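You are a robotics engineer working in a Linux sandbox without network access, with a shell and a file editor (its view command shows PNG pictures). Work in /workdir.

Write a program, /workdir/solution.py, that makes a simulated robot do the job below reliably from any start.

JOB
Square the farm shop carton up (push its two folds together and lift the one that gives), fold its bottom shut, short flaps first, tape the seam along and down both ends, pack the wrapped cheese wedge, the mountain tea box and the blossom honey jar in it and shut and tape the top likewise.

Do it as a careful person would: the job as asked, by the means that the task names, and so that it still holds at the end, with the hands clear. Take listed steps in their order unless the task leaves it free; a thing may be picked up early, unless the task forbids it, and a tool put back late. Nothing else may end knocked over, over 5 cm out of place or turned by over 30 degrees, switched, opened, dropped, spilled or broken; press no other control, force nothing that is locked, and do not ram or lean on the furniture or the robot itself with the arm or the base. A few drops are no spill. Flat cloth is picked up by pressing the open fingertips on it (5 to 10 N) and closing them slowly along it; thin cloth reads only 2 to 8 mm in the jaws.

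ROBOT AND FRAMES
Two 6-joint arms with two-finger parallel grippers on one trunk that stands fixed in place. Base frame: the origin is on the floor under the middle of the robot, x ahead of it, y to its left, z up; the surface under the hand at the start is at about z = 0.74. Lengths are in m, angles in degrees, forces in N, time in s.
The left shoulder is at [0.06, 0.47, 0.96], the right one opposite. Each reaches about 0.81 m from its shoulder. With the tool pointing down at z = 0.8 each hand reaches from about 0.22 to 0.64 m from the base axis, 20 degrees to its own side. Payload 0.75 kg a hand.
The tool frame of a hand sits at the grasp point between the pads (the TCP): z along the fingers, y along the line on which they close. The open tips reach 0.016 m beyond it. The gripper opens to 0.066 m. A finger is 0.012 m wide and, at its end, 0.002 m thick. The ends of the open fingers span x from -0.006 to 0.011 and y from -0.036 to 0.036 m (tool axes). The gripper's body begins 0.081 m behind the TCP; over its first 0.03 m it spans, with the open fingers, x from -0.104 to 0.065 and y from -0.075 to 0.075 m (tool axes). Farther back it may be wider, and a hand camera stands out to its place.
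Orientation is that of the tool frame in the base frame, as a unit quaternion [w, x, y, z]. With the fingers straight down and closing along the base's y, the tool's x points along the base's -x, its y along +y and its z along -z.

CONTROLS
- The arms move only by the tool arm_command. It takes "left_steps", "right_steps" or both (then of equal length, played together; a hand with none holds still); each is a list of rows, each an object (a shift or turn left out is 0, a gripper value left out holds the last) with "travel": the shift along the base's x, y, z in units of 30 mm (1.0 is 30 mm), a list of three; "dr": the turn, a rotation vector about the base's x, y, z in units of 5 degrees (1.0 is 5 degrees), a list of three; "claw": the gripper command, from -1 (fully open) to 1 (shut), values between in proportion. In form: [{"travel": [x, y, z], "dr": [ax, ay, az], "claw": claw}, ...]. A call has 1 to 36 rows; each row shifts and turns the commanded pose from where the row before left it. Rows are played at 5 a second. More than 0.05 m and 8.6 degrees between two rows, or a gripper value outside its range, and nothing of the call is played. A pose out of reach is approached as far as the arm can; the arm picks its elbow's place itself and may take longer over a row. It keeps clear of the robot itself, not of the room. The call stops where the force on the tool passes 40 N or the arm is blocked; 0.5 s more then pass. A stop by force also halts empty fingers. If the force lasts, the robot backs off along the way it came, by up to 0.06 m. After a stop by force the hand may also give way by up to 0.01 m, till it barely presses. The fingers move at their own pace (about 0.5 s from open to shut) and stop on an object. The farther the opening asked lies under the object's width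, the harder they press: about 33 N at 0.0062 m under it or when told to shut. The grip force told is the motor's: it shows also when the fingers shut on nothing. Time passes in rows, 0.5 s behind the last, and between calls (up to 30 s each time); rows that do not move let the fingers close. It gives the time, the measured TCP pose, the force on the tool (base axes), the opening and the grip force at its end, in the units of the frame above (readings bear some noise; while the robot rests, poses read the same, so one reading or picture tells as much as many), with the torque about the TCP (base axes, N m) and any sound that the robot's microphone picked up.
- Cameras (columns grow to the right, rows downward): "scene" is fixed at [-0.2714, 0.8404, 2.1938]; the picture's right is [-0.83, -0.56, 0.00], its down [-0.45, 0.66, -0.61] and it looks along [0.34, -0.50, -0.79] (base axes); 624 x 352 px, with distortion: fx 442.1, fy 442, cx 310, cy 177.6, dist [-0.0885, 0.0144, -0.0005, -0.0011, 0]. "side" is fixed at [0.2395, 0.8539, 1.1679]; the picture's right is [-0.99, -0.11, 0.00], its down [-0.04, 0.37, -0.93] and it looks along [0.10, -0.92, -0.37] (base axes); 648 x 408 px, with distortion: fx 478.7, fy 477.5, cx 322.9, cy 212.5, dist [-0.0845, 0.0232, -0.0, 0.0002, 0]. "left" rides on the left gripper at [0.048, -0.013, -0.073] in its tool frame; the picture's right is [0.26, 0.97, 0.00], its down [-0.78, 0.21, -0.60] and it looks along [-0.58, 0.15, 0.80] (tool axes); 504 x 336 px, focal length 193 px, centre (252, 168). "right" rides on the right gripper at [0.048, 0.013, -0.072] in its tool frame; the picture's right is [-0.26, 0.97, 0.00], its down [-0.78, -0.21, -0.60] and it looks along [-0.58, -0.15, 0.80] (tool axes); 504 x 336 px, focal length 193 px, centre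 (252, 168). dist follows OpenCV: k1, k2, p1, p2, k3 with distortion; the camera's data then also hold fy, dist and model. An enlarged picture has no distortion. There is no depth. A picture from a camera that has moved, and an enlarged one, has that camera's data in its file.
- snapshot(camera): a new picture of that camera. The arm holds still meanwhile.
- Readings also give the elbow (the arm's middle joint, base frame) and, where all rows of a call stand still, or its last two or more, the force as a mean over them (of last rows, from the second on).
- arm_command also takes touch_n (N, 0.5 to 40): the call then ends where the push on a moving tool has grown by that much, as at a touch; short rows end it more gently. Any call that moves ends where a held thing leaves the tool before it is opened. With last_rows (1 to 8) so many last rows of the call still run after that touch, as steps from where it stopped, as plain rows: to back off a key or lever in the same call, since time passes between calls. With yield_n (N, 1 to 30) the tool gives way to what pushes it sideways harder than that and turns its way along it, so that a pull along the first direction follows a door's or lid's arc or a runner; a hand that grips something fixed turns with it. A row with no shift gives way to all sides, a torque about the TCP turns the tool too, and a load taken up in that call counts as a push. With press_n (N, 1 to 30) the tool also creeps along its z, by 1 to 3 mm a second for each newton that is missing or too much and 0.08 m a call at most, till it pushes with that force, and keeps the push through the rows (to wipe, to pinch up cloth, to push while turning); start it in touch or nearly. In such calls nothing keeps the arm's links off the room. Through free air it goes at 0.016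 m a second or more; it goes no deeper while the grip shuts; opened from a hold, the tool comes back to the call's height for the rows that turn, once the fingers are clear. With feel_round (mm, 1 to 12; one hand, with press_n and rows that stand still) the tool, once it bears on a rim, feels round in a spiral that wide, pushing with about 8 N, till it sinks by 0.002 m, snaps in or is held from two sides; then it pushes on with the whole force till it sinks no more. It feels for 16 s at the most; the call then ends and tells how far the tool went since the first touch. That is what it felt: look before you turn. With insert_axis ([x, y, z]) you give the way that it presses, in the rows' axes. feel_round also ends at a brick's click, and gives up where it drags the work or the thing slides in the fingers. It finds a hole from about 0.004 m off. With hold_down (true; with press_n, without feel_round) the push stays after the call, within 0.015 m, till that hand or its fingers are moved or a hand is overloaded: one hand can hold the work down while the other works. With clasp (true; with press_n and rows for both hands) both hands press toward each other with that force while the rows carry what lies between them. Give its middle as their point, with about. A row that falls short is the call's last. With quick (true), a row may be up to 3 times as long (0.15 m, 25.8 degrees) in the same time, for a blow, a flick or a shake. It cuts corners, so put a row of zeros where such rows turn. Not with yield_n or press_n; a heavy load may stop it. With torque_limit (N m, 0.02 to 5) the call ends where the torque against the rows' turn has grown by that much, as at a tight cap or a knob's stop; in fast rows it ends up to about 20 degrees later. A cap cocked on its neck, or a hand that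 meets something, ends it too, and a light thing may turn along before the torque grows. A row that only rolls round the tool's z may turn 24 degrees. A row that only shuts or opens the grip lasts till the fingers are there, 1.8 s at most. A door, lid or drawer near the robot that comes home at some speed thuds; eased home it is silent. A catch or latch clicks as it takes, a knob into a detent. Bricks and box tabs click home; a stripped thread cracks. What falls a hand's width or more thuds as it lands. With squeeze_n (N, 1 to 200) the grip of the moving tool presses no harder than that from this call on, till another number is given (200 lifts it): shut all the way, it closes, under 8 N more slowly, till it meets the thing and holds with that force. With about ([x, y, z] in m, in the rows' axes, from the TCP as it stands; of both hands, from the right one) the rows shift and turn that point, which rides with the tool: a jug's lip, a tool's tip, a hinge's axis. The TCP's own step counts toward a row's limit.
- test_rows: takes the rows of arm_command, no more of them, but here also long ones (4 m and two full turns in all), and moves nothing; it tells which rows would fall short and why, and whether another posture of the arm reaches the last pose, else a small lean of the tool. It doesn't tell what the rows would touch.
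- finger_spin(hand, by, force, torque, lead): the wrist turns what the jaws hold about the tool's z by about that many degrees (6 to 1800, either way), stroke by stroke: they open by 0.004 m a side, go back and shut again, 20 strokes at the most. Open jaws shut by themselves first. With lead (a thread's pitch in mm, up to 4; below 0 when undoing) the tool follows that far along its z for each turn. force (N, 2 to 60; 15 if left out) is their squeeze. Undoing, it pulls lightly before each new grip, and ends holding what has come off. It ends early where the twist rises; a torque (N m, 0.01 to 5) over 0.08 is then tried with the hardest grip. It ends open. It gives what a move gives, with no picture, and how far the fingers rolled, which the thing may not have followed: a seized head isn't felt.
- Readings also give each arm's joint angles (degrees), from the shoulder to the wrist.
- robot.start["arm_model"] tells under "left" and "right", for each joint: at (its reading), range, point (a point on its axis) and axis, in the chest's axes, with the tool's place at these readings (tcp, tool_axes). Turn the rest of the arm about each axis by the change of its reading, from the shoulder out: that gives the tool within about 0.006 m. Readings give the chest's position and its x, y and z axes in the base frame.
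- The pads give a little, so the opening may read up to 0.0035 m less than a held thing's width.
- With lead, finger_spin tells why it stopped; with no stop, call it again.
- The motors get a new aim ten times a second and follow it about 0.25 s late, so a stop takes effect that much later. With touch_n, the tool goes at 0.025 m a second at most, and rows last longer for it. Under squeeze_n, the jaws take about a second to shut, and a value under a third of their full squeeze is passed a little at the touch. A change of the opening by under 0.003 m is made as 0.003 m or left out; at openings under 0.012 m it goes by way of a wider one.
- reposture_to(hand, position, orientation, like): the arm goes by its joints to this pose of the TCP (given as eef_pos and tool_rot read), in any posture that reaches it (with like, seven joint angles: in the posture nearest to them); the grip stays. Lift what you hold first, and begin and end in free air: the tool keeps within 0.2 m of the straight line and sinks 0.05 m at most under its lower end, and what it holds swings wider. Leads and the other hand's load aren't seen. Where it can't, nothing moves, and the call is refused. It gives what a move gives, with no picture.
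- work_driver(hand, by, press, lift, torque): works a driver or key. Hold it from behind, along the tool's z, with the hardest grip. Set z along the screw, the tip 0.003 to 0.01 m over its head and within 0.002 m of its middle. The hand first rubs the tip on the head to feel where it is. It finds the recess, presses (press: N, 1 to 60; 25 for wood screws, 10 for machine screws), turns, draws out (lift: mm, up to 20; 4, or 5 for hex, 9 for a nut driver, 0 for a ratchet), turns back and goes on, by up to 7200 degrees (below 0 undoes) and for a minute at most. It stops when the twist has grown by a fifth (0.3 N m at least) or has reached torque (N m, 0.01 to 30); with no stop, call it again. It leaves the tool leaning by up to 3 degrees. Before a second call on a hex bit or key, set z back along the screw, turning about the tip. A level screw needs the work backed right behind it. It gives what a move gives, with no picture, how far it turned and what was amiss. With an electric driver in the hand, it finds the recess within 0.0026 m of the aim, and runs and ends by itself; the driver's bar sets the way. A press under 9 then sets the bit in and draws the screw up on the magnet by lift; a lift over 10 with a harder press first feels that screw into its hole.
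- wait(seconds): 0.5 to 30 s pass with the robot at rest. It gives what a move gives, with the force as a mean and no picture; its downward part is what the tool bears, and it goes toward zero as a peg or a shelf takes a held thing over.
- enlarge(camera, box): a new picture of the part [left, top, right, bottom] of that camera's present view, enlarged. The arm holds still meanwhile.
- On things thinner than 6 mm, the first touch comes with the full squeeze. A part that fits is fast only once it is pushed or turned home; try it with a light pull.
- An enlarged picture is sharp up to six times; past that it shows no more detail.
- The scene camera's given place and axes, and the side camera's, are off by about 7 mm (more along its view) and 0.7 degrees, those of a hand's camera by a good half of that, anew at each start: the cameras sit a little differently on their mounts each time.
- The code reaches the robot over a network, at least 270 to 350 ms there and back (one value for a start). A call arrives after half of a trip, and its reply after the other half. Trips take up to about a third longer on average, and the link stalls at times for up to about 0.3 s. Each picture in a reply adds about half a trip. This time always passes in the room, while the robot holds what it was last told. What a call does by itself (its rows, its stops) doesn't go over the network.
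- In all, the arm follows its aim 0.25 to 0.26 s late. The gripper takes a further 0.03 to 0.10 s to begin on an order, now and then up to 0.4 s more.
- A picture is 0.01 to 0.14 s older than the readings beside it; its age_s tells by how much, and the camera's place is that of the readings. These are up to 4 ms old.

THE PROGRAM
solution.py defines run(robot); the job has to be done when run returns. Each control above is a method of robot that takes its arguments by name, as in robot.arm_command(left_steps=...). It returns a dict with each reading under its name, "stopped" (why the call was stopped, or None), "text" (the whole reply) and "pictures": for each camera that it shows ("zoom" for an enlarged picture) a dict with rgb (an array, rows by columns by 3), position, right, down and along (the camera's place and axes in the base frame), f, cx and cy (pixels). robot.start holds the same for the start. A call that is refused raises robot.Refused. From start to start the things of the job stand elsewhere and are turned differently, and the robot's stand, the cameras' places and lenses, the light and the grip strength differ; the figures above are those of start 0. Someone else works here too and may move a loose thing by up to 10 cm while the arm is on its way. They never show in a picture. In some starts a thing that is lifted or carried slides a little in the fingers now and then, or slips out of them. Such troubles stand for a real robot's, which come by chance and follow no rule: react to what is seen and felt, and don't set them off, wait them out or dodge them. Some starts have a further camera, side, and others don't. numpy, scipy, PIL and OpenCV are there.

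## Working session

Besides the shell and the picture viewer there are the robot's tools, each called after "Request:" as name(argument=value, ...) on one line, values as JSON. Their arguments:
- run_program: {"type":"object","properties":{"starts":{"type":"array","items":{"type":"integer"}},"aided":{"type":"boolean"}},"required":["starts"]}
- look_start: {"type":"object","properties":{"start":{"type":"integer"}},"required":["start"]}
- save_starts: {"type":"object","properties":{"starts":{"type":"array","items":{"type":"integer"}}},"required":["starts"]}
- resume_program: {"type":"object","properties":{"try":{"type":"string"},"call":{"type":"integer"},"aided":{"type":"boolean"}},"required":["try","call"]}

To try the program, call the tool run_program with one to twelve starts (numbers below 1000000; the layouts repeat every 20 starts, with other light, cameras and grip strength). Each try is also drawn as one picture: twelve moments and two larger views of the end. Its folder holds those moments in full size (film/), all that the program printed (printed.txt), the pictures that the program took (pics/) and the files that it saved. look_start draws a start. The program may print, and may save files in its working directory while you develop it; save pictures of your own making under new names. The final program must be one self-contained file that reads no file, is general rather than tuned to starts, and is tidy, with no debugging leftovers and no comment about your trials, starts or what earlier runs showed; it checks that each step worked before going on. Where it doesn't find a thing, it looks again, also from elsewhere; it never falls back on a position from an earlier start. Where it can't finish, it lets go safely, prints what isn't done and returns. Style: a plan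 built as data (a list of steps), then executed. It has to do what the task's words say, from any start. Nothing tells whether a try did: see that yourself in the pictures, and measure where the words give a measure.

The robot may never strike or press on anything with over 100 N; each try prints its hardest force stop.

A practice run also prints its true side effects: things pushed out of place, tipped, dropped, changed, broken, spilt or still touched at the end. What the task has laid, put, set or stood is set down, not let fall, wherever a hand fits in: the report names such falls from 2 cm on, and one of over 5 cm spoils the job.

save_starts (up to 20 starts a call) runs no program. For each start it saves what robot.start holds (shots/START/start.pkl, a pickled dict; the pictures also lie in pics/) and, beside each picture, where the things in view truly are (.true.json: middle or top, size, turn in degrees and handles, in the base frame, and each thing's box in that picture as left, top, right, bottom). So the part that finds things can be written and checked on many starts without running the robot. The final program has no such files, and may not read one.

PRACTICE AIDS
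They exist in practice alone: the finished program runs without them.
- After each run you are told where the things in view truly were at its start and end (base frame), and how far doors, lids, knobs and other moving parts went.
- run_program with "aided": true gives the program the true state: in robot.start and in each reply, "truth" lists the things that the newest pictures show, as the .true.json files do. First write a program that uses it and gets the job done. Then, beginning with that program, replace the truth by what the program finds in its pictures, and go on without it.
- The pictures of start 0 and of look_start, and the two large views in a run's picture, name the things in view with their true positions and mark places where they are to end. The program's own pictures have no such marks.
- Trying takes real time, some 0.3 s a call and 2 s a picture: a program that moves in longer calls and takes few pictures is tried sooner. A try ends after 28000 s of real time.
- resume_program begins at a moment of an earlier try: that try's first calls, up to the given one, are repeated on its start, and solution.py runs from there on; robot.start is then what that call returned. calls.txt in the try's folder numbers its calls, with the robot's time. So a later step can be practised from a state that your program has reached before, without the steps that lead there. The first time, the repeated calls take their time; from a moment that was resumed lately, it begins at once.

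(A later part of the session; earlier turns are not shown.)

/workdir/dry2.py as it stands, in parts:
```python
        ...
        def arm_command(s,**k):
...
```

```bash
cd /workdir; cat src/d4_flaps.py src/d5_tape.py src/e_plan.py
```

```text
# ---------------------------------------------------------------------------------------------
# Steps: the flaps, and packing
# ---------------------------------------------------------------------------------------------

# The fingertips' way over a short flap: inward from its wall, up from its hinge, and their lean.
# The flaps spring back by over a third, so they are pushed far down into the carton.
BOTTOM_TUCK = [(-0.04, 0.08, 30), (-0.012, 0.06, 30), (0.012, 0.058, 30), (0.03, 0.052, 30), (0.05, 0.025, 25),
               (0.052, 0.003, 20), (0.043, -0.024, 15), (0.03, -0.038, 8), (0.02, -0.04, 0), (0.014, -0.04, -6)]
TOP_TUCK = [(-0.025, 0.11, 30), (-0.018, 0.06, 28), (0.01, 0.058, 25), (0.03, 0.052, 22), (0.05, 0.025, 18),
            (0.052, 0.003, 14), (0.046, -0.018, 10), (0.04, -0.03, 8), (0.032, -0.036, 6), (0.028, -0.039, 6)]

# A long flap's angle, and for each hand the distance from the hinge, the lean across the seam,
# the place along the seam and the lean along it.
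CLOSING = vec((-60, 0.06, 35, 0, 0, 0.06, 45, 0, 0),
              (25, 0.064, 35, 0, 0, 0.064, 35, 0, 0),
              (60, 0.058, 35, 0, 0, 0.055, 38, 0, 0),
              (75, 0.056, 33, -0.02, 10, 0.05, 40, 0.02, 0),
              (90, 0.055, 25, -0.045, 20, 0.05, 40, 0.045, 0))
STRADDLE = 0.04                 # the left hand's opening, with a fingertip on either long flap


def fold_short_flaps(job, way, ends, hand):
    """Folds both short flaps at once, so that their pushes cancel, and lets the creases set."""
    def hands(inward, up, lean):
        return {side: job.carton @ tips_at((end * (END - inward), 0, SHORT_HINGE + up), hand(end, lean), opening=0)
                for side, end in ends.items()}

    rig = job.rig
    rig.travel(hands(*way[0]), above=job.carton.p[2] + LONG_HINGE + FLAP + 0.015)
    rig.move(hands(*way[1]), rest=2)
    rig.move(*(hands(*stop) for stop in way[2:]), step=0.006, rest=2, free=0)
    rig.wait(15)
    depth = max(rig[side].pose.place(TIP)[2] for side in SIDES) - job.carton.p[2] - SHORT_HINGE
    rig.move(*(hands(*stop) for stop in way[-2:4:-1]), hands(0.045, 0.04, way[4][2]), hands(0.02, 0.1, 28),
             step=0.012, free=0)
    if depth > -0.012:
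        raise Failed("the short flaps would not go down")


def fold_bottom_short_flaps(job):
    fold_short_flaps(job, BOTTOM_TUCK, {"left": 1, "right": -1}, lambda end, lean: leaning(90 + 90 * end, lean, -90))
    measure_carton(job, (0, 95, 0, 95))


def fold_top_short_flaps(job):
    fold_short_flaps(job, TOP_TUCK, {"left": -1, "right": 1}, lambda end, lean: leaning(90 * end, lean, 90 - 90 * end))
    measure_carton(job, (job.flaps[0], 80, job.flaps[2], 80))


def by_long_flap(side, angle, radius, face=1):
    """Where fingertips touch a long flap's outer face, or its inner one, in the carton's frame."""
    return vec(0, SIDES[side] * (FLANK - BOARD / 2 - radius * sin(angle) + face * 0.005 * cos(angle)),
               LONG_HINGE + radius * cos(angle) + face * 0.003 * sin(angle))


def closing(job, side, angle, aside=0.0):
    """The pose in which a hand has pushed its long flap to an angle, at least so far along the seam."""
    columns = CLOSING.T[1:5] if side == "left" else CLOSING.T[5:]
    radius, lean, along, slant = (np.interp(angle, CLOSING[:, 0], column) for column in columns)
    point = by_long_flap(side, angle, radius) - X * SIDES[side] * max(abs(along), aside)
    if side == "left":
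        return job.carton @ tips_at(point, rx(-lean) @ leaning(0, slant, 180 + max(50 - angle, 0) * 0.3),
                                    TIP - Y * STRADDLE / 2, opening=STRADDLE)
    return job.carton @ tips_at(point, leaning(90, lean, 90), opening=0)


def take_over_flaps(job):
    """The left hand sets a fingertip on each long flap, which frees the right hand."""
    def straddle(lean, along, slant, press):
        return job.carton @ tips_at((along, STRADDLE / 2, LONG_HINGE), rx(-lean) @ leaning(0, slant, 180),
                                    TIP - Y * STRADDLE / 2, push=Z * -press)

    rig, right = job.rig, closing(job, "right", 90, 0.06)
    rig.move({"left": straddle(12, -0.06, 25, 2), "right": right}, {"left": straddle(0, -0.07, 30, 8)},
             step=0.006, swing=4, rest=2, free=0)
    rig.move({"right": right + Z * 0.02}, {"right": right.back(0.09) + Z * 0.03}, step=0.02)
    if rig["left"].lag[2] > 0.014:
        raise Failed("the long flaps would not shut")


def fold_bottom_long_flaps(job):
    rig = job.rig
    start = {side: closing(job, side, min(job.flaps[1 + s], 0) - 14) for side, s in SIDES.items()}
    rig.travel({side: pose.back(0.05) for side, pose in start.items()}, above=ALOFT)
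    rig.move(start, step=0.015, rest=2)
    rig.move(*({side: closing(job, side, angle) for side in SIDES} for angle in (10, 25, 45, 60, 75, 90)),
             step=0.006, swing=4, rest=1, free=0)
    take_over_flaps(job)


def fold_top_long_flaps(job):
    """The goods keep the top's short flaps from taking a full set, so the left hand holds them
    down till the right long flap covers them; then it folds its own."""
    def holder(height, lean):
        return job.carton @ tips_at((0, 0.035, LONG_HINGE + height), leaning(-90, lean, 90), opening=WIDE)

    def sweep(side, first, last, aside=0.0):
        angles = np.linspace(first, last, int(abs(last - first) / 15) + 2)
        rig.move(*({side: closing(job, side, angle, aside)} for angle in angles), step=0.006, swing=4, rest=1, free=0)

    rig = job.rig
    start = {side: job.flaps[1 + s] - 17 for side, s in SIDES.items()}
    rig.travel({"left": holder(0.09, 12), "right": closing(job, "right", start["right"]).back(0.06)}, above=0.93)
    rig.move({"left": holder(0.03, 8), "right": closing(job, "right", start["right"])}, step=0.015, rest=2)
    rig.move({"left": holder(-0.033, 8)}, step=0.006, rest=1, free=0)
    sweep("right", start["right"], 56)
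    rig.move({"left": holder(0.02, 10)}, {"left": holder(0.1, 20) + job.carton.R @ Y * 0.03}, step=0.012, free=0)
    rig.travel({"left": closing(job, "left", start["left"], 0.04).back(0.06)}, above=0.93)
    sweep("right", 56, 90)
    rig.move({"left": closing(job, "left", start["left"], 0.04)}, step=0.015, rest=2)
    sweep("left", start["left"], 90, 0.04)
    take_over_flaps(job)


def spread_long_flaps(job):
    """Bends the top's long flaps outward, to let a hand into the carton."""
    def hands(angle, radius):
        return {side: job.carton @ tips_at(by_long_flap(side, angle, radius, -1), leaning(-90 * s, 15, 90 * s),
                                           opening=WIDE) for side, s in SIDES.items()}

    rig = job.rig
    for _ in range(2):
        inside = max(job.flaps[0], job.flaps[2], 0)
        rig.travel(hands(inside + 5, 0.11), above=0.94)
        rig.move(hands(inside + 10, 0.1), hands(inside + 15, 0.06), rest=2)
        rig.move(*(hands(angle, 0.055) for angle in (-10, -30, -50, -65, -75)), step=0.006, rest=4, free=0)
        rig.move(*(hands(angle, 0.055) for angle in (-50, -30, -5)), hands(-5, 0.12), step=0.012, free=0)
        measure_carton(job, (-33, 0, -33, 0))
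        if max(job.flaps[0], job.flaps[2]) < -15:
            return
    raise Failed("the top's long flaps would not stay spread")


def pack(job, thing, along, roll):
    """Sets one of the goods down across the carton. Near its ends the hand rolls to clear the flaps."""
    rig = job.rig
    for _ in range(5):
        grip = packing_grip(job, thing, job.places[thing])
        if grip is None:
            raise Failed(f"the {thing.name} is out of the left hand's reach")
        if lift_good(job, "left", thing, grip, 0.95):
            break
    else:
        raise Failed(f"the {thing.name} could not be picked up")
    rig.move({"left": raised("left", rig["left"].aim, 0.96)})
    floor = vec(along, -0.003, BOARD * 2 - LONG_HINGE + thing.room[1] * abs(sin(roll)))
    hand = Pose(floor, ry(-roll) @ rz(-90 - heading(-grip.R[:, 0]))) @ grip.but(opening=None)

    def inside(height):
        return {"left": job.carton @ (hand + vec(-along * np.clip(height * 2.7, 0, 0.42), 0, height))}

    rig.travel(inside(0.18), above=0.95)
    rig.move(inside(0.08), inside(0.02), step=0.012, rest=1)
    rig.move(inside(0), step=0.005, rest=2, free=0)
    let_go(job)
    rig.move({"left": inside(0.015)["left"].back(0.02)}, inside(0.08), inside(0.18), step=0.015, free=0)
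    measure_carton(job)


# ---------------------------------------------------------------------------------------------
# Steps: the tape gun
# ---------------------------------------------------------------------------------------------

DROOP = 46                      # the gun's head sinks by this much in the fingers once it is lifted
FLEX = 7                        # degrees by which it gives in the fingers, per N m
SWING_PLACE = vec(0.37, -0.45, 1.1)


def take_gun(job):
    rig, arm = job.rig, job.rig["right"]
    rig.travel({"right": PARK["right"]}, above=ALOFT)
    find(job, GUN)
    for _ in range(5):
        grip = next((grip for grip in grips(GUN, (0, -10)) if can_hold(job, "right", GUN, job.places[GUN], grip)), None)
        if grip is None:
            raise Failed("the tape gun is out of the right hand's reach")
        if pick_up(job, "right", GUN, grip, 200, 0.9):
            break
    else:
        raise Failed("the tape gun could not be picked up")
    job.gun_rest = pose = arm.aim.but(opening=None)
    arm.load = (0.2, vec(0.04, 0, 0.05))
    rig.move(*({"right": pose + way} for way in gun_lift(pose)), step=0.015, free=0)
    rig.travel({"right": Pose(SWING_PLACE, rz(heading(SWING_PLACE - SHOULDER["right"]) + 195) @ DOWN)}, free=0)
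    job.held = ("right", GUN, Pose(np.zeros(3), ry(-DROOP)) @ grips(GUN, [0])[0].inverted)


def gun_lift(pose):
    """The hand's way up from the gun's resting place, leaving the drooping head where it is."""
    return [pose.R[:, 0] * ahead + Z * up for ahead, up in ((0, 0.05), (0.04, 0.15), (0.05, 0.23))]


def return_gun(job):
    rig, pose = job.rig, job.gun_rest
    rig.travel({"right": Pose(SWING_PLACE, rz(90) @ DOWN)}, free=0)
    rig.travel({"right": Pose(SWING_PLACE, rz(heading(SWING_PLACE - SHOULDER["right"]) + 195) @ DOWN)}, free=0)
    *lower, top = gun_lift(pose)
    rig.travel({"right": pose + top}, free=0)
    rig.move(*({"right": pose + way} for way in lower[::-1]), step=0.015, free=0)
    rig["right"].load = (0.0, TIP)
    rig.move({"right": pose + Z * 0.0015}, step=0.008, rest=2, free=0)
    let_go(job)
    rig.move({"right": hover(pose)}, rest=1)


def measure_gun(job):
    """Renews the gun's pose in the right hand, from that hand's own view of its roll and handle."""
    view, (_, _, known) = job.rig.look("right"), job.held

    def pose(values):
        return Pose(values[3:], turn(values[:3])) @ known

    fit = max((fit_outline([view], lambda values: GUN.posed(view.tool @ pose(values)), (0, droop, 0, 0, 0, 0),
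                           (3, 8, 3, 0.003, 0.001, 0.003), (30, 15, 7, 3)) for droop in (0, 12)),
              key=lambda fit: fit.support)
    if fit.support < 0.4:
        raise Failed("the tape gun is not in the hand as it should be")
    job.held = ("right", GUN, pose(fit.values))
    job.rig["right"].contact = pose(fit.values).place(ROLLER)


def gun_at(job, along, height, pitch, force=(0, 0, 0)):
    """The right hand's waypoint for the roller's middle at a place along the seam and a height over
    the flaps, the handle raised by pitch and the roller pressing with a force."""
    roller = job.carton @ Pose(vec(along, 0, LONG_HINGE + BOARD / 2 + height), ry(pitch) @ rx(90))
    hand, push = roller @ (job.held[2].inverted + -ROLLER), job.carton.R @ force
    return {"right": Pose(hand.p, turn(FLEX * np.cross(roller.p - hand.p, push)) @ hand.R, push=push)}


def roll(job, *waypoints, step=0.004):
    """Moves the gun; returns how often tape was heard to come off the roll."""
    job.rig.heard = ""
    job.rig.move(*(gun_at(job, *waypoint) for waypoint in waypoints), step=step, swing=2, rest=2, free=0)
    return job.rig.heard.count("rip")


def tape_far_end(job):
    rig, wall = job.rig, END + ROLLER_RADIUS
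    rig.travel({"right": Pose(SWING_PLACE, rz(90) @ DOWN)}, free=0)
    rig.travel(gun_at(job, wall + 0.02, 0.03, 70), free=0)
    measure_gun(job)
    rig.move(gun_at(job, wall + 0.015, -0.044, 76), step=0.012, rest=2)
    rig.move(gun_at(job, wall + 0.003, -0.044, 76), step=0.004, rest=2)
    for force in (4, 5, 6, 7, 8, 9, 10):
        if roll(job, (wall, -0.044, 76, X * -force)):
            break
    else:
        raise Failed("the tape would not stick to the far wall")
    roll(job, (wall, -0.012, 72, X * -(force + 0.5)))
    roll(job, (wall, 0, 70, X * -2), (wall - 0.004, 0.0125, 70), (END - 0.005, ROLLER_RADIUS, 68, Z * -8))
    roll(job, (0.035, ROLLER_RADIUS, 66, Z * -8))


def tape_near_end(job):
    rig, wall = job.rig, -END - ROLLER_RADIUS
    pitch = 15 if job.carton.p[2] > UPRIGHT else 26
    left = rig["left"].aim.but(push=np.zeros(3))
    rig.move({"left": left.back(0.025)}, {"left": left + job.carton.R @ vec(-0.01, 0.15, 0.05)}, step=0.015, free=0)
    hold = job.carton @ tips_at((0.08, 0.012, LONG_HINGE + BOARD / 2), leaning(-70, 35, -160), opening=0.03)
    roll(job, (0, ROLLER_RADIUS, 62, Z * -8), (-0.08, ROLLER_RADIUS, 42, Z * -8))
    rig.travel({"left": hold + job.carton.R @ vec(0, 0.12, 0.07)}, free=0)
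    rig.move({"left": hold + Z * 0.05}, {"left": hold + Z * 0.01}, rest=2)
    rig.move({"left": hold.but(push=Z * -14)}, step=0.003, rest=2, free=0)
    roll(job, (0.003 - END, ROLLER_RADIUS, 35, Z * -7))
    roll(job, (-END - 0.005, ROLLER_RADIUS, 33, Z * -3), (wall - 0.01, 0.005, 28), (wall - 0.008, -0.018, pitch))
    measure_gun(job)
    for force in (4, 6, 8, 10, 12, 14):
        if roll(job, (wall, -0.018, pitch, X * force)):
            break
    else:
        raise Failed("the tape would not stick to the near wall")
    roll(job, (wall, -0.05, pitch, X * (force + 1)))
    for tipped in (45, 52, 58, 64):
        roll(job, (wall, -0.05, tipped, X * 2))
        if "snap" in rig.heard:
            break
    else:
        raise Failed("the tape was not cut")
    rig.move(gun_at(job, wall - 0.025, -0.03, 50), gun_at(job, wall - 0.025, 0.06, 50), step=0.01, free=0)
    rig.move({"left": hold + Z * 0.06}, step=0.015, free=0)
    rig.travel({"left": PARK["left"]}, above=ALOFT)


def check_shut(job):
    measure_carton(job, (90, 90, 90, 90))


# ---------------------------------------------------------------------------------------------
# The plan
# ---------------------------------------------------------------------------------------------

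def taping(end):
    return [("take the tape gun", take_gun),
            (f"tape the {end}'s far end", tape_far_end),
            (f"tape the {end}'s seam and near end", tape_near_end),
            ("put the tape gun back", return_gun),
            (f"check the {end}", check_shut)]


PLAN = [
    ("find the flat carton and calibrate the arms", calibrate_arms),
    ("set the goods aside", make_room),
    ("slide the flat carton between the arms", centre_carton),
    ("square the carton up", square_carton),
    ("stand it bottom up", stand_bottom_up),
    ("fold the bottom's short flaps", fold_bottom_short_flaps),
    ("turn the seam toward the robot", turn_to_work_place),
    ("fold the bottom's long flaps", fold_bottom_long_flaps),
    *taping("bottom"),
    ("turn the carton upright", turn_upright),
    ("spread the top's long flaps", spread_long_flaps),
    ("pack the cheese wedge", pack, CHEESE, 0.062, 20),
    ("pack the tea box", pack, TEA, -0.062, -20),
    ("pack the honey jar", pack, JAR, 0, 0),
    ("fold the top's short flaps", fold_top_short_flaps),
    ("fold the top's long flaps", fold_top_long_flaps),
    *taping("top")]


def run(robot):
    job = Job(robot)
    for number, (_, action, *arguments) in enumerate(PLAN):
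        try:
            action(job, *arguments)
        except Failed as failure:
            print(f"Stopped: {failure}. Not done: " + "; ".join(step[0] for step in PLAN[number:]) + ".")
            return
    print("The carton is packed and taped.")
```

```bash
cd /workdir; cat src/z_dev.py build.py dry2.py lg.sh vd.py; cat mos.py
```

```text
# ======== development hook ========
import pickle, time, traceback
np.set_printoptions(precision=3, suppress=True, linewidth=200)
LOG = open('log.txt', 'w')
def say(*a): print(*a, file=LOG, flush=True)
class Spy:
    def __init__(s, rb, n):
        s.rb = rb; s.n = n; s.start = rb.start; s.Refused = rb.Refused; s.truth = {}; s.fresh = {}; s.last = rb.start; s.note(rb.start)
    def note(s, r):
        s.fresh = {t['name'].replace('farm shop carton ', ''): t for t in r.get('truth') or []}; s.truth.update(s.fresh)
    def __getattr__(s, k):
        def f(**kw):
            r = getattr(s.rb, k)(**kw); s.n += 1; s.last = r
            if k in ('snapshot', 'enlarge'): s.note(r)
            t = r.get('text', '').rpartition('chest axes')[2].partition(']]')[2].strip().replace('\n', ' ')
            if r.get('stopped') or (t and k == 'arm_command'): say('   c%d TEXT' % s.n, r.get('stopped'), t[:260])
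            return r
        return f
SPY = None; VIEWS = []; TAG = ['']; VERBOSE = globals().get('VERBOSE', True)
_move = Rig.move
def _logged_move(self, *ways, **k):
    try: return _move(self, *ways, **k)
    finally:
        if VERBOSE:
            for side in {s for w in ways for s in w}:
                a = self[side]; say(' c%d' % SPY.n, side[0], a.pose.p, 'e', (a.lag * 1000).round(1), turn_of(a.pose.R @ a.aim.R.T).round(1), 'F', np.round(SPY.last.get(side + '_wrist_force', 0)).astype(int), 'w', a.opening, 'q', a.joints.round().astype(int))
Rig.move = _logged_move
_look = Rig.look
def _logged_look(self, side):
    v = _look(self, side); pic = SPY.last['pictures'][side]; a = self[side]
    rec = dict(n=SPY.n, tag=TAG[0], side=side, pic={k: x for k, x in pic.items() if k != 'rgb'}, png=cv2.imencode('.png', pic['rgb'])[1].tobytes(), truth=SPY.fresh, camera=(a.camera.p, a.camera.R), errors=a.errors.copy(), joints=a.joints, opening=a.opening)
    with open('views.pkl', 'ab') as f: pickle.dump(rec, f)
    return v
Rig.look = _logged_look
import copy
THINGS = {t.name: t for t in (CHEESE, TEA, JAR, GUN, FLAT_CARTON)}
def freeze(o):
    if isinstance(o, Thing): return ('@T', o.name)
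    if isinstance(o, Pose): return ('@P', o.p.tolist(), o.R.tolist(), o.opening, np.asarray(o.push).tolist())
    if isinstance(o, np.ndarray): return ('@A', o.tolist())
    if isinstance(o, np.generic): return o.item()
    if isinstance(o, (Job, Rig, Arm)): return ('@O', type(o).__name__, freeze({k: v for k, v in o.__dict__.items() if k != 'robot'}))
    if isinstance(o, dict): return {freeze(k): freeze(v) for k, v in o.items()}
    if isinstance(o, (list, tuple)): return type(o)(freeze(v) for v in o)
    return o
def thaw(o):
    if isinstance(o, tuple) and o and isinstance(o[0], str) and o[0][:1] == '@':
        if o[0] == '@T': return THINGS[o[1]]
        if o[0] == '@P': return Pose(np.array(o[1]), np.array(o[2]), o[3], np.array(o[4]))
        if o[0] == '@A': return np.array(o[1])
        x = object.__new__(globals()[o[1]]); x.__dict__.update(thaw(o[2])); return x
    if isinstance(o, dict): return {thaw(k): thaw(v) for k, v in o.items()}
    if isinstance(o, (list, tuple)): return type(o)(thaw(v) for v in o)
    return o
def true_carton(T):
    if not any(k.endswith('wall') and 'now' in t for k, t in T.items()): return None
    th = [180 - t['now'] if k == 'back wall' else t['now'] for k, t in T.items() if k.endswith('wall') and 'now' in t][0]
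    e = vec(-cos(th), sin(th), 0); m = vec(sin(th), cos(th), 0)
    W = {'front': -.075 * e - .0015 * Y, 'back': .075 * e + .0015 * Y, 'left': .11 * X + .0015 * m, 'right': -.11 * X - .0015 * m}; P = []; Q = []
    for k, t in T.items():
        w = k.split()
        if w[0] not in W: continue
        if w[1] == 'wall': P.append(W[w[0]]); Q.append(t['centre'])
        else: P.append(W[w[0]] + Z * (.051 if w[0] in ('front', 'back') else .047) * (1 if w[1] == 'top' else -1)); Q.append(t['pivot'])
    if len(P) < 3: return None
    P = np.array(P); Q = np.array(Q); R = Rotation.align_vectors(Q - Q.mean(0), P - P.mean(0))[0].as_matrix(); c = Q.mean(0) - R @ P.mean(0)
    return '%s hd %.1f Zz %.2f th %.0f ' % (c, wrap(heading(R[:, 0]), 180), R[2, 2], th) + ' '.join('%s=%.0f' % (''.join(w[0] for w in n.split()), t['now']) for n, t in sorted(T.items()) if n.endswith('flap') and abs(t['now']) > 1.5)
def _wrap(name, after):
    f = globals()[name]
    def g(*a, **k):
        r = f(*a, **k); after(r, *a, **k); return r
    globals()[name] = g
def _watched(r, *a, **k):
    T = {}
    for v in r: T.update(v.truth)
    say('   TRUE c%d' % SPY.n, true_carton(T))
def _searched(r, views, thing, *a):
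    t = [v for k, v in views[0].truth.items() if k.endswith(thing.name)]
    say('   search c%d' % SPY.n, thing.name, r, 'true', t and (t[0]['centre'], t[0]['yaw'], t[0].get('tilt')))
def _gun(r, job):
    g = job.held[2]; a = job.rig['right']; t = SPY.fresh.get('red tape gun'); G = a.pose @ g
    say('   GUN c%d' % SPY.n, 'roller(tool)', g.place(ROLLER), 'rv', turn_of(g.R).round(), 'centre', G.place(vec(-.0367, -.0098, .029)), 'handle', G.place(vec(-.1301, -.0268, .029)), 'true', t and (t['centre'], t['handles']))
FITS = []
_wrap('watch', _watched); _wrap('search', _searched); _wrap('measure_gun', _gun)
_wrap('fit_outline', lambda r, *a, **k: FITS.append(r))
_wrap('fit_carton', lambda r, *a: say('   carton', r, 'support', [round(float(f.support), 2) for f in FITS if f.values is r]))
_wrap('calibrate', lambda r, rig, *a: say('   cal', r.values[:3], 'support %.2f' % r.support, (r.matched / (r.in_sight + 10)).round(1), '\n    ', rig['left'].errors[:6].round(1), rig['right'].errors[:6].round(1)))
_wrap('roll', lambda r, job, *w, **k: say('   roll', [np.round(np.hstack(x), 3).tolist() for x in w[-1:]], job.rig.heard))
_look2 = Rig.look
def _look3(self, side):
    v = _look2(self, side); v.truth = SPY.fresh; return v
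Rig.look = _look3
def run(robot):
    global SPY
    first, last = 0, globals().get('LAST', 99); hist = {}
    if 'RESUME' in globals():
        first, n, state = RESUME; SPY = Spy(robot, n); job = thaw(state); job.rig.robot = SPY
    else: SPY = Spy(robot, 0); job = Job(SPY)
    for k, (name, action, *args) in enumerate(PLAN):
        if k < first: continue
        hist[k] = (SPY.n, freeze(job)); pickle.dump(hist, open('state.pkl', 'wb'))
        if k > last: break
        say('== %d %s (call %d)' % (k, name, SPY.n)); TAG[0] = k
        try: action(job, *args)
        except Exception as e:
            say(traceback.format_exc()); print('FAILED', k, name, repr(e)); break
    print('calls', SPY.n)
"""python3 build.py [final] [extra files...] [@RUN:STEP]"""
import sys,glob,pickle
args=sys.argv[1:]
src=''.join(open(f).read() for f in sorted(glob.glob('src/[a-e]*_*.py'))).rstrip()+'\n'
if 'final' not in args:
    for a in args:
        if a[0]=='@':
            r,k=a[1:].split(':'); d=glob.glob(f'runs/{r}*')[0]; h=pickle.load(open(d+'/state.pkl','rb')); k=int(k)
            src+='RESUME=%r\n'%((k,)+h[k],); print('resume',d.split('/')[1],'call',h[k][0])
        elif '=' in a: src+=a+'\n'
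    src+=open('src/z_dev.py').read()
    for a in args:
        if a.endswith('.py'): src+='\n'+open(a).read()
open('solution.py','w').write(src)
"""kinematic dry run of solution.py with vision replaced by nominal values: python3 dry2.py [starts]"""
import sys,os,pickle,types,numpy as np,time,glob,json
from scipy.spatial.transform import Rotation as Ro
def things(s):
    T={}
    for k in glob.glob(f'/workdir/shots/{s}/**/*.true.json',recursive=True):
        d=json.load(open(k)); d=d if isinstance(d,list) else d.get('things',d)
        for t in d: T[t['name']]=t
    T.setdefault('red tape gun',{'centre':[0.394,-0.536,0.769],'yaw':10.0}); T.setdefault('farm shop carton',{'centre':[.386,-.197,.74],'yaw':-102.6})
    return T
def dry(st):
    d=pickle.load(open(f'/workdir/shots/{st}/start.pkl','rb')); T=things(st); os.makedirs('/tmp/dry',exist_ok=True); os.chdir('/tmp/dry')
    S=types.ModuleType('S'); sys.modules['S']=S; exec(compile(open('/workdir/solution.py').read(),'solution.py','exec'),S.__dict__)
    W={th:np.r_[T[n]['centre'][:2],T[n]['yaw']] for n,th in(('wrapped cheese wedge',S.CHEESE),('mountain tea box',S.TEA),('blossom honey jar',S.JAR),('red tape gun',S.GUN),('farm shop carton',S.FLAT_CARTON))}
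    W[S.GUN][:2]+=(S.rz(W[S.GUN][2])@[.0367,.0098,0])[:2]; c=W[S.FLAT_CARTON]; c[:2]+=(S.rz(c[2])@[.075,0,0])[:2]; c[2]+=90
    S.Rig.look=lambda self,side:types.SimpleNamespace(truth={},tool=self[side].pose)
    def search(views,th,known=None):
        if known is not None: W[th]=np.array(known,float)
        return W[th].copy()
    S.search=search; S.likely_places=lambda v,th:[W[th]]; S.covered=lambda *a:np.zeros(1)
    S.calibrate=lambda rig,v,g:types.SimpleNamespace(values=g,support=1); S.fit_carton=lambda v,sh,g,sp:g[-1]
    sb=S.slide_box
    def slide(job,th):
        r=sb(job,th)
        return r
    mv=S.Rig.move
    def mg(job): job.rig['right'].contact=job.held[2].place(S.ROLLER)
    S.measure_gun=mg
    pu=S.pick_up; width=[0.003]
    def pick(job,side,th,*a): width[0]=th.grip_width; S.say('   pick',side,th.name,job.places[th]); r=pu(job,side,th,*a); width[0]=0.003; return r
    S.pick_up=pick
    fd=S.find
    def find(job,*th):
        f=sys._getframe(1)
        if f.f_code.co_name=='slide_box': W[th[0]]=W[th[0]]+f.f_locals['shift']; S.say('   slid',th[0].name,f.f_locals['side'],f.f_locals['tilt'],f.f_locals['shift'])
        return fd(job,*th)
    S.find=find
    lim=np.array([(-170,170),(-100,68),(20,170),(-170,170),(8,122),(-172,172)])
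    class Rb:
        Refused=ValueError
        def __init__(s):
            s.r=dict(d,stopped=None,text='chest axes ]] heard: rip snap',clock=0); s.start=dict(s.r); s.bad={}
            s.P={h:S.Pose(np.array(d[h+'_eef_pos']),Ro.from_quat(np.roll(d[h+'_tool_rot'],-1)).as_matrix()) for h in('left','right')}
        def arm_command(s,**k):
            n=max(len(k.get(h+'_steps',[])) for h in('left','right')); bad=set(); gap=1
            for i in range(n):
              for h in('left','right'):
                if h+'_steps' not in k: continue
                row=k[h+'_steps'][i]; q0=S.inverse(h,s.P[h])
                P=S.Pose(s.P[h].p+0.03*np.array(row.get('travel',[0,0,0])),S.turn(5*np.array(row.get('dr',[0,0,0])))@s.P[h].R); q=S.inverse(h,P)
                if q is None: bad.add(h+' reach'); P=S.raised(h,P,0); q=S.inverse(h,P)
                s.P[h]=P
                for j in np.where((q<lim[:,0])|(q>lim[:,1]))[0]: bad.add('%s q%d=%d'%(h,j+1,round(q[j]/5)*5))
                if np.abs(q-q0).max()>25: bad.add(h+' jump')
                s.r[h+'_eef_pos']=P.p; s.r[h+'_tool_rot']=np.roll(Ro.from_matrix(P.R).as_quat(),1); s.r[h+'_joint angles']=np.insert(q*S.JOINT_SIGN[h],2,0)
                if 'claw' in row: s.r[h+'_grip_width']=max((1-row['claw'])*0.033,width[0])
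              gap=min(gap,np.linalg.norm(s.P['left'].place(H)[:,None]-s.P['right'].place(H),axis=2).min())
            if gap<.03: bad.add('gap %.3f'%gap)
            if bad: S.say('   !!! c%d'%(S.SPY.n+1),sorted(bad))
            s.r['clock']+=0.2*n+1
            return dict(s.r,text='chest axes ]]'+(' heard: rip snap' if sys._getframe(5).f_code.co_name=='roll' or sys._getframe(6).f_code.co_name=='roll' else ''))
        def wait(s,**k): return dict(s.r,text='')
    H=np.r_[S.HAND_POINTS[16:],S.block([-.092,-.05],[-.022,.022],[-.1,-.143])]
    S.JOINT_PLAY*=0; S.JOINT_SAG*=0; S.JOINT_GIVE*=0
    t=time.time(); rb=Rb(); S.run(rb); print(st,'cpu %.0f'%(time.time()-t),'clock %.0f'%rb.r['clock'])
    for l in open('log.txt'):
        if l.startswith('=='): cur=l.strip()
        if '!!!' in l or 'slid ' in l or ('pick' in l and '-v' in sys.argv): print('  ',cur[:22],l.strip())
for a in sys.argv[1:]:
    if a.isdigit(): dry(int(a))
#!/bin/bash
# lg.sh RUN_start STEP_FROM [STEP_TO] [grep -v pattern]
f=$(ls -d runs/$1)/log.txt; awk -v a=$2 -v b=${3:-$2} '/^== /{k=$2} k>=a&&k<=b' $f | grep -v "${4:-^zzzz}" | grep -v '^  File\|^    [a-z]\|^Trace\|^ *[~^]' | sed 's/  */ /g; s/\[ /[/g; s/ \]/]/g; s/\b0\././g' | cut -c1-${W:-200}
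import pickle,cv2,numpy as np,glob,types,time,sys
from mos import mosaic
np.set_printoptions(precision=2,suppress=True,linewidth=200)
S=types.ModuleType('S'); sys.modules['S']=S; exec(''.join(open(f).read() for f in sorted(glob.glob('/workdir/src/[a-e]*_*.py'))),S.__dict__)
def recs(run):
    out=[]
    with open(glob.glob(f'runs/{run}')[0]+'/views.pkl','rb') as f:
        while True:
            try: r=pickle.load(f)
            except EOFError: break
            r['pic']['rgb']=cv2.imdecode(np.frombuffer(r['png'],np.uint8),1); out.append(r)
    return out
def arms(): return {s:types.SimpleNamespace(side=s,errors=np.zeros(17)) for s in S.SIDES}
def mkview(r,A,own=False):
    a=A[r['side']]; p=r['pic']; a.opening=r['opening']
    if own: a.errors=r['errors']
    if 'joints' in r: a.joints=r['joints']
    else:
        R=np.array([p['right'],p['down'],p['along']]).T@r['camera'][1].T; a.joints=S.inverse(a.side,S.Pose(np.array(p['position'])-R@r['camera'][0],R))
    a.pose=S.true_pose(a.side,a.joints,a.errors); v=S.View(a,p); v.rec=r; return v
def show(v,parts=None,colour=None,sc=1,reach=3):
    im=v.rec['pic']['rgb'][:,:,::-1].copy()
    if colour:
        e=v.evidence(colour); im[e==0]=im[e==0]//2+(60,0,0); im[e>0]=im[e>0]//2+(0,110,0)
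    im=cv2.resize(im,None,fx=sc,fy=sc,interpolation=cv2.INTER_CUBIC)
    if parts is not None:
        for p in v.project(S.points_of(S.outline(v,parts,v.camera()),parts)): cv2.circle(im,tuple(np.int32(np.clip((p+.5)*sc-.5,-1e4,1e4)*4)),4,(255,0,255),-1,shift=2)
        for p in S.match_edges(v,parts,v.camera(),reach)[1]: cv2.circle(im,tuple(np.int32(((p+.5)*sc-.5)*4)),3,(0,255,255),-1,shift=2)
    return im
def truth(R):
    T={}
    for r in R: T.update(r['truth'])
    return T
import cv2,numpy as np,sys,glob
def mosaic(files,out,cols=3,w=600,labels=None):
    ims=[]
    for i,f in enumerate(files):
        im=cv2.imread(f) if isinstance(f,str) else f
        im=cv2.resize(im,(w,int(im.shape[0]*w/im.shape[1])),interpolation=cv2.INTER_AREA if w<im.shape[1] else cv2.INTER_CUBIC)
        lab=labels[i] if labels else (f.split('/')[-1][:-4] if isinstance(f,str) else str(i))
        cv2.putText(im,lab,(4,16),0,0.55,(255,255,255),3);cv2.putText(im,lab,(4,16),0,0.55,(0,0,200),1)
        ims.append(im)
    rows=[]
    for i in range(0,len(ims),cols):
        r=ims[i:i+cols];H=max(a.shape[0] for a in r)
        r=[cv2.copyMakeBorder(a,0,H-a.shape[0],0,0,0) for a in r]
        while len(r)<min(cols,len(ims)): r.append(np.zeros_like(r[0]))
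        rows.append(np.hstack(r))
    cv2.imwrite(out,np.vstack(rows))
if __name__=='__main__':
    mosaic(sys.argv[3:],'v/a.png',int(sys.argv[1]),int(sys.argv[2]))
```

```bash
cd /workdir; ./lg.sh 049_start14 2 3; ls runs/049_start14 runs/050*; cat runs/050*/printed.txt | head -40
```

```text
== 2 slide the flat carton between the arms (call 92)
 c93 l [.3 .419 1.062] e [.1 -1.1 2.2] [-.4 -.2 .3] F [0 0 -5] w .0657 q [-12 -22 111 1 88 -3]
 c93 r [.48 -.22 .817] e [-2. .3 .3] [.3 -.4 .] F [2 0 4] w .0 q [24 29 100 23 36 -5]
 c94 r [.479 -.221 .777] e [-2.9 -.3 -1.6] [-.3 .3 .] F [-1 -2 4] w .0 q [24 34 100 24 32 -7]
 c96 r [.408 .032 .769] e [10.3 -4.3 5.8] [.1 -.9 -.8] F [-6 -12 13] w .0 q [53 54 62 6 46 36]
 c97 r [.398 .037 .81] e [.1 .3 -7.3] [-.6 -.2 -.1] F [2 2 -6] w .0 q [54 50 61 6 52 36]
 c98 l [.33 .128 1.155] e [-.3 -1.4 -1.6] [-.2 .8 -.5] F [-7 8 -9] w .0657 q [-48 8 63 -8 92 11]
 c98 r [.332 -.189 1.154] e [2.3 . -1.6] [. .2 .1] F [8 6 6] w .0657 q [37 -2 75 19 93 -20]
 TRUE c100 [.356 -.079 .746] hd 71.9 Zz .00 th 2 
 carton [.354 -.079 -17.166 2.73] support [.84]
 c101 l [.407 .033 .815] e [-.7 .7 -1.9] [.3 -.2 .2] F [1 -1 3] w .0 q [-52 39 81 0 40 -32]
 c101 r [.342 -.184 .817] e [-1.5 -.3 .5] [-.1 -.2 .] F [0 0 3] w .0 q [41 16 122 16 24 15]
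 c102 l [.406 .033 .778] e [-1.8 .3 -.4] [.1 .2 -.4] F [1 -1 3] w .0 q [-52 43 81 -1 36 -30]
 c102 r [.341 -.184 .78] e [-1.8 -.1 1.3] [. -.1 .2] F [0 2 4] w .0 q [41 22 123 20 18 11]
 c103 l [.406 .049 .765] e [8.4 6.1 2.2] [-.3 -.4 1.1] F [3 -2 4] w .0 q [-51 42 86 0 31 -31]
 c103 r [.399 -.178 .771] e [2. 4.9 8.1] [.7 -.3 .] F [-11 -6 20] w .0 q [35 29 112 24 22 3]
 c104 l [.398 .046 .811] e [.8 2.5 -5.8] [.5 .1 .4] F [1 0 -6] w .0 q [-52 37 85 0 38 -32]
 c104 r [.399 -.183 .816] e [1.6 .1 -.5] [.1 -. -.1] F [0 0 -6] w .0 q [35 22 112 19 29 8]
 c105 l [.333 .129 1.153] e [3.1 -1. -2.8] [-. .3 .2] F [7 -9 6] w .066 q [-48 8 63 -8 92 10]
 c105 r [.333 -.187 1.158] e [3.1 2. 2.] [.6 -.2 -.1] F [1 1 -4] w .066 q [37 -1 75 19 92 -20]
 TRUE c107 [.385 -.073 .746] hd 88.2 Zz .00 th 2 
 carton [.383 -.071 -1.029 3.378] support [.85]
== 3 square the carton up (call 107)
 c108 l [.387 .136 .813] e [-.5 2.3 1.3] [.7 -.4 .4] F [1 0 4] w .066 q [-39 27 105 -30 35 -105]
 c108 r [.382 -.245 .822] e [-.3 -2.4 -.3] [-.1 . -.4] F [1 0 3] w .066 q [27 19 115 24 41 18]
 c109 l [.388 .135 .773] e [.7 1.7 1.9] [.2 -. .3] F [2 0 3] w .066 q [-39 33 105 -35 30 -99]
 c109 r [.38 -.237 .783] e [-2.4 .2 .7] [. -. .2] F [0 0 3] w .066 q [28 25 115 26 35 16]
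 c110 l [.386 .136 .76] e [-1.1 2.2 -1.1] [.4 .3 .4] F [-2 2 5] w .066 q [-39 34 105 -36 29 -97]
 c110 r [.38 -.239 .769] e [-3. -1.3 -1.3] [-.4 .3 -.1] F [-2 -2 3] w .066 q [28 27 115 26 34 15]
 c111 l [.388 .135 .754] e [.5 1.5 2.6] [-.4 .1 .1] F [-7 6 11] w .0654 q [-38 36 105 -39 29 -94]
 c112 r [.399 -.211 .771] e [15.7 -23.6 .7] [-1. -. -2.2] F [-8 -18 12] w .066 q [30 30 108 23 37 23]
 c113 r [.398 -.21 .787] e [14. -22.2 -5.8] [-1.5 .2 -1.3] F [3 -10 -7] w .066 q [31 28 107 22 40 24]
 c114 r [.397 -.109 .912] e [11.8 -4.9 10.4] [.5 -1.2 -.9] F [-7 -10 12] w .066 q [41 24 86 17 61 40]
 c115 l [.389 .266 .829] e [-.8 -1.1 -2.] [-.5 -. -.2] F [7 -3 -5] w .066 q [-21 17 120 -35 39 -82]
 c116 r [.392 .016 .859] e [4.4 1.4 1.2] [.1 -.4 .] F [-8 -10 1] w .066 q [50 47 56 15 67 51]
 c117 r [.388 -.085 .951] e [2.4 -.2 -6.] [-.9 .4 .] F [6 6 -3] w .066 q [43 25 76 16 71 44]
 c118 l [.332 .125 1.156] e [2.6 -4.2 .] [-.6 -. -.6] F [-4 5 -5] w .066 q [-48 8 63 -8 92 11]
 c118 r [.336 -.188 1.154] e [5.7 1.9 -1.9] [-. .2 .2] F [7 6 4] w .066 q [37 -1 74 19 93 -20]
 TRUE c120 [.385 -.002 .772] hd -90.0 Zz -.00 th 22 
 carton [.382 -.001 .818 22.866] support [.87]
 c121 l [.377 .243 .852] e [-1. 1.2 .6] [-. -.2 .5] F [1 -1 4] w .066 q [-26 13 120 -32 39 -93]
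 c121 r [.387 -.193 .836] e [.1 .5 1.1] [. -.2 .2] F [-1 0 4] w .066 q [33 22 106 22 46 24]
 c122 l [.378 .197 .758] e [-1.2 -.8 1.2] [.1 -.4 -.3] F [-5 3 6] w .066 q [-32 30 116 -45 26 -83]
 c122 r [.388 -.155 .822] e [1.2 1. 2.1] [.2 -.5 -.2] F [-6 -5 2] w .066 q [37 27 101 21 45 29]
 c123 r [.397 -.065 .906] e [12.5 -8.8 9.2] [-.2 -.9 -1.6] F [-7 -13 9] w .066 q [44 31 76 16 64 44]
 c124 l [.377 .331 .831] e [-.4 -.1 -.7] [. . .] F [8 -1 -6] w .066 q [-11 12 126 -35 40 -75]
 c124 r [.387 -.057 .898] e [2.2 -.5 1.5] [-.6 -.4 -.1] F [-3 -4 2] w .066 q [46 32 76 16 64 44]
<run_path>.Failed: a move leads out of the arms' reach

runs/049_start14:
calls.txt
film
film.png
log.txt
pics
printed.txt
solution.py
state.pkl
views.pkl

runs/050_start3:
calls.txt
film
film.png
printed.txt
solution.py
{'stopped': None, 'clock': 31.1, 'right hand out of reach, approached as far as the arm can': "row 21 (row 21: the arm would meet the robot's body; short by 0.001 m and 5.0 degrees)", "right joints allow a turn about the tool's z of": [0.0, -290.0]} clock: 31.1
right hand out of reach, approached as far as the arm can: row 21 (row 21: the arm would meet the robot's body; short by 0.001 m and 5.0 degrees)
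right joints allow a turn about the tool's z of: [0.0, -290.0]
 
-----
{'stopped': None, 'clock': 33.4, 'left hand out of reach, approached as far as the arm can': 'row 7 (row 7: the arm is stretched; short by 0.03 m and 0.0 degrees)', "left joints allow a turn about the tool's z of": [170.0, -180.0]} clock: 33.4
left hand out of reach, approached as far as the arm can: row 7 (row 7: the arm is stretched; short by 0.03 m and 0.0 degrees)
left joints allow a turn about the tool's z of: [170.0, -180.0]
 
-----
{'stopped': None, 'clock': 35.0, "left joints allow a turn about the tool's z of": [170.0, -170.0]} clock: 35.0
left joints allow a turn about the tool's z of: [170.0, -170.0]
 
-----
```

View /workdir/runs/049_start14/film.png

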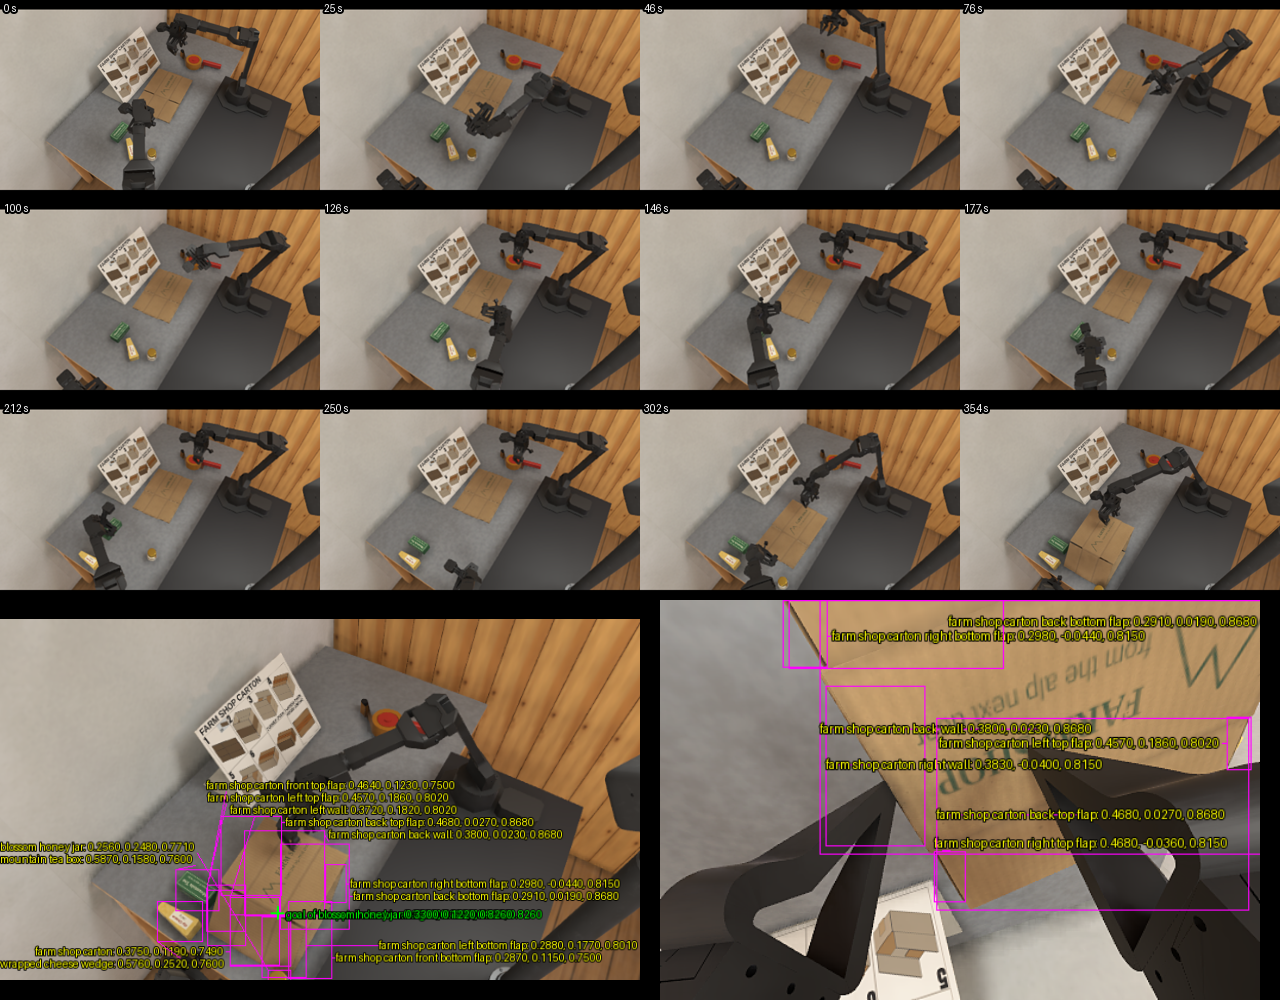

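```bash
cd /workdir; cat runs/049_start14/printed.txt; cat runs/050_start3/solution.py; ls x; cat x/e21.py 2>/dev/null | head -60
```

```text
FAILED 3 square the carton up Failed("a move leads out of the arms' reach")
calls 124
def run(robot):
    import re
    f=lambda r: print({k:v for k,v in r.items() if not k.startswith(('left_','right_','chest','pictures','arm_model','text','truth'))}, re.sub(r'(left_|right_|chest ).*\n','',r['text']+'\n'),'\n-----')
    f(robot.start)
    f(robot.arm_command(left_steps=[{'travel':[1.5,0,0]}]*14))
    f(robot.arm_command(left_steps=[{'travel':[-1,0,0]}]*3))
e1.py
e10.py
e11.py
e12.py
e13.py
e14.py
e15.py
e16.py
e17.py
e18.py
e19.py
e2.py
e20.py
e21.py
e22.py
e23.py
e24.py
e25.py
e26.py
e27.py
e28.py
e29.py
e3.py
e30.py
e31.py
e32.py
e33.py
e34.py
e35.py
e4.py
e5.py
e6.py
e7.py
e8.py
e9.py
kin.py
lib.py
mot.py
s1.py
def run(robot):
    b=boot(robot,10); T=[-1,0,0]; b.load['right']=(0.4,A([0.04,0,0.05])); y=-0.046; xw=0.4835; zt=0.9195
    V=lambda tag,x,cams=('scene',): (inhand(b),cfit(b),b.view(tag,[x,y,0.91],0.12,cams=cams))
    p,R=b.goal('left'); b.go(left=(p+[0,0,-0.004],R),v=0.004,hold=1,free='')
    for k in range(5):
        b.go(right=gunat(b,[xw+0.002-0.005*k,y,0.876],T,78),v=0.003,hold=2,free=''); b.say('  mean',b.r['right_mean force'],b.r['left_mean force'],b.r['text'].split('right_elbow')[-1][-200:].replace('\n',' | ')); V('p%d'%k,xw,('right',))
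    b.go(right=gunat(b,[xw-0.018,y,0.915],T,76),v=0.005,hold=1,free=''); V('up',xw,('right','scene'))
    b.go(right=[gunat(b,[xw-0.012,y,0.922],T,72),gunat(b,[xw-0.012,y,0.925],T,70),gunat(b,[xw-0.03,y,0.92],T,68)],v=0.004,hold=1,free=''); V('edge',xw)
    b.go(right=gunat(b,[xw-0.1,y,0.918],T,66),v=0.005,hold=1,free=''); V('mid',xw-0.05,('scene','right'))
```

```bash
cd /workdir
grep -h -o "heard.\{0,60\}" runs/04[01]*/log.txt | head -3; grep -h "heard" runs/040*/log.txt | head -2 | cut -c1-600
cat > solution.py <<'E'
def run(robot):
    def f(r): print(r['left_eef_pos'], r['left_tool_rot'], {k:v for k,v in r.items() if 'reach' in k})
    f(robot.start)
    f(robot.arm_command(left_steps=[{'travel':[1.5,0,0]}]*14))
    f(robot.arm_command(left_steps=[{}]*3))
    f(robot.arm_command(left_steps=[{'travel':[-1,0,0]}]*3+[{}]*2))
    f(robot.arm_command(left_steps=[{'travel':[-1,0,0]}]*3+[{}]*2))
    f(robot.arm_command(left_steps=[{'dr':[0,0,1.7]}]*30))
    f(robot.arm_command(left_steps=[{}]*3))
    f(robot.arm_command(left_steps=[{'dr':[0,0,-1]}]*6+[{}]*2))
    print(robot.test_rows(left_steps=[{'travel':[1.5,0,0]}]*14))
E
```

```text
(no output)
```

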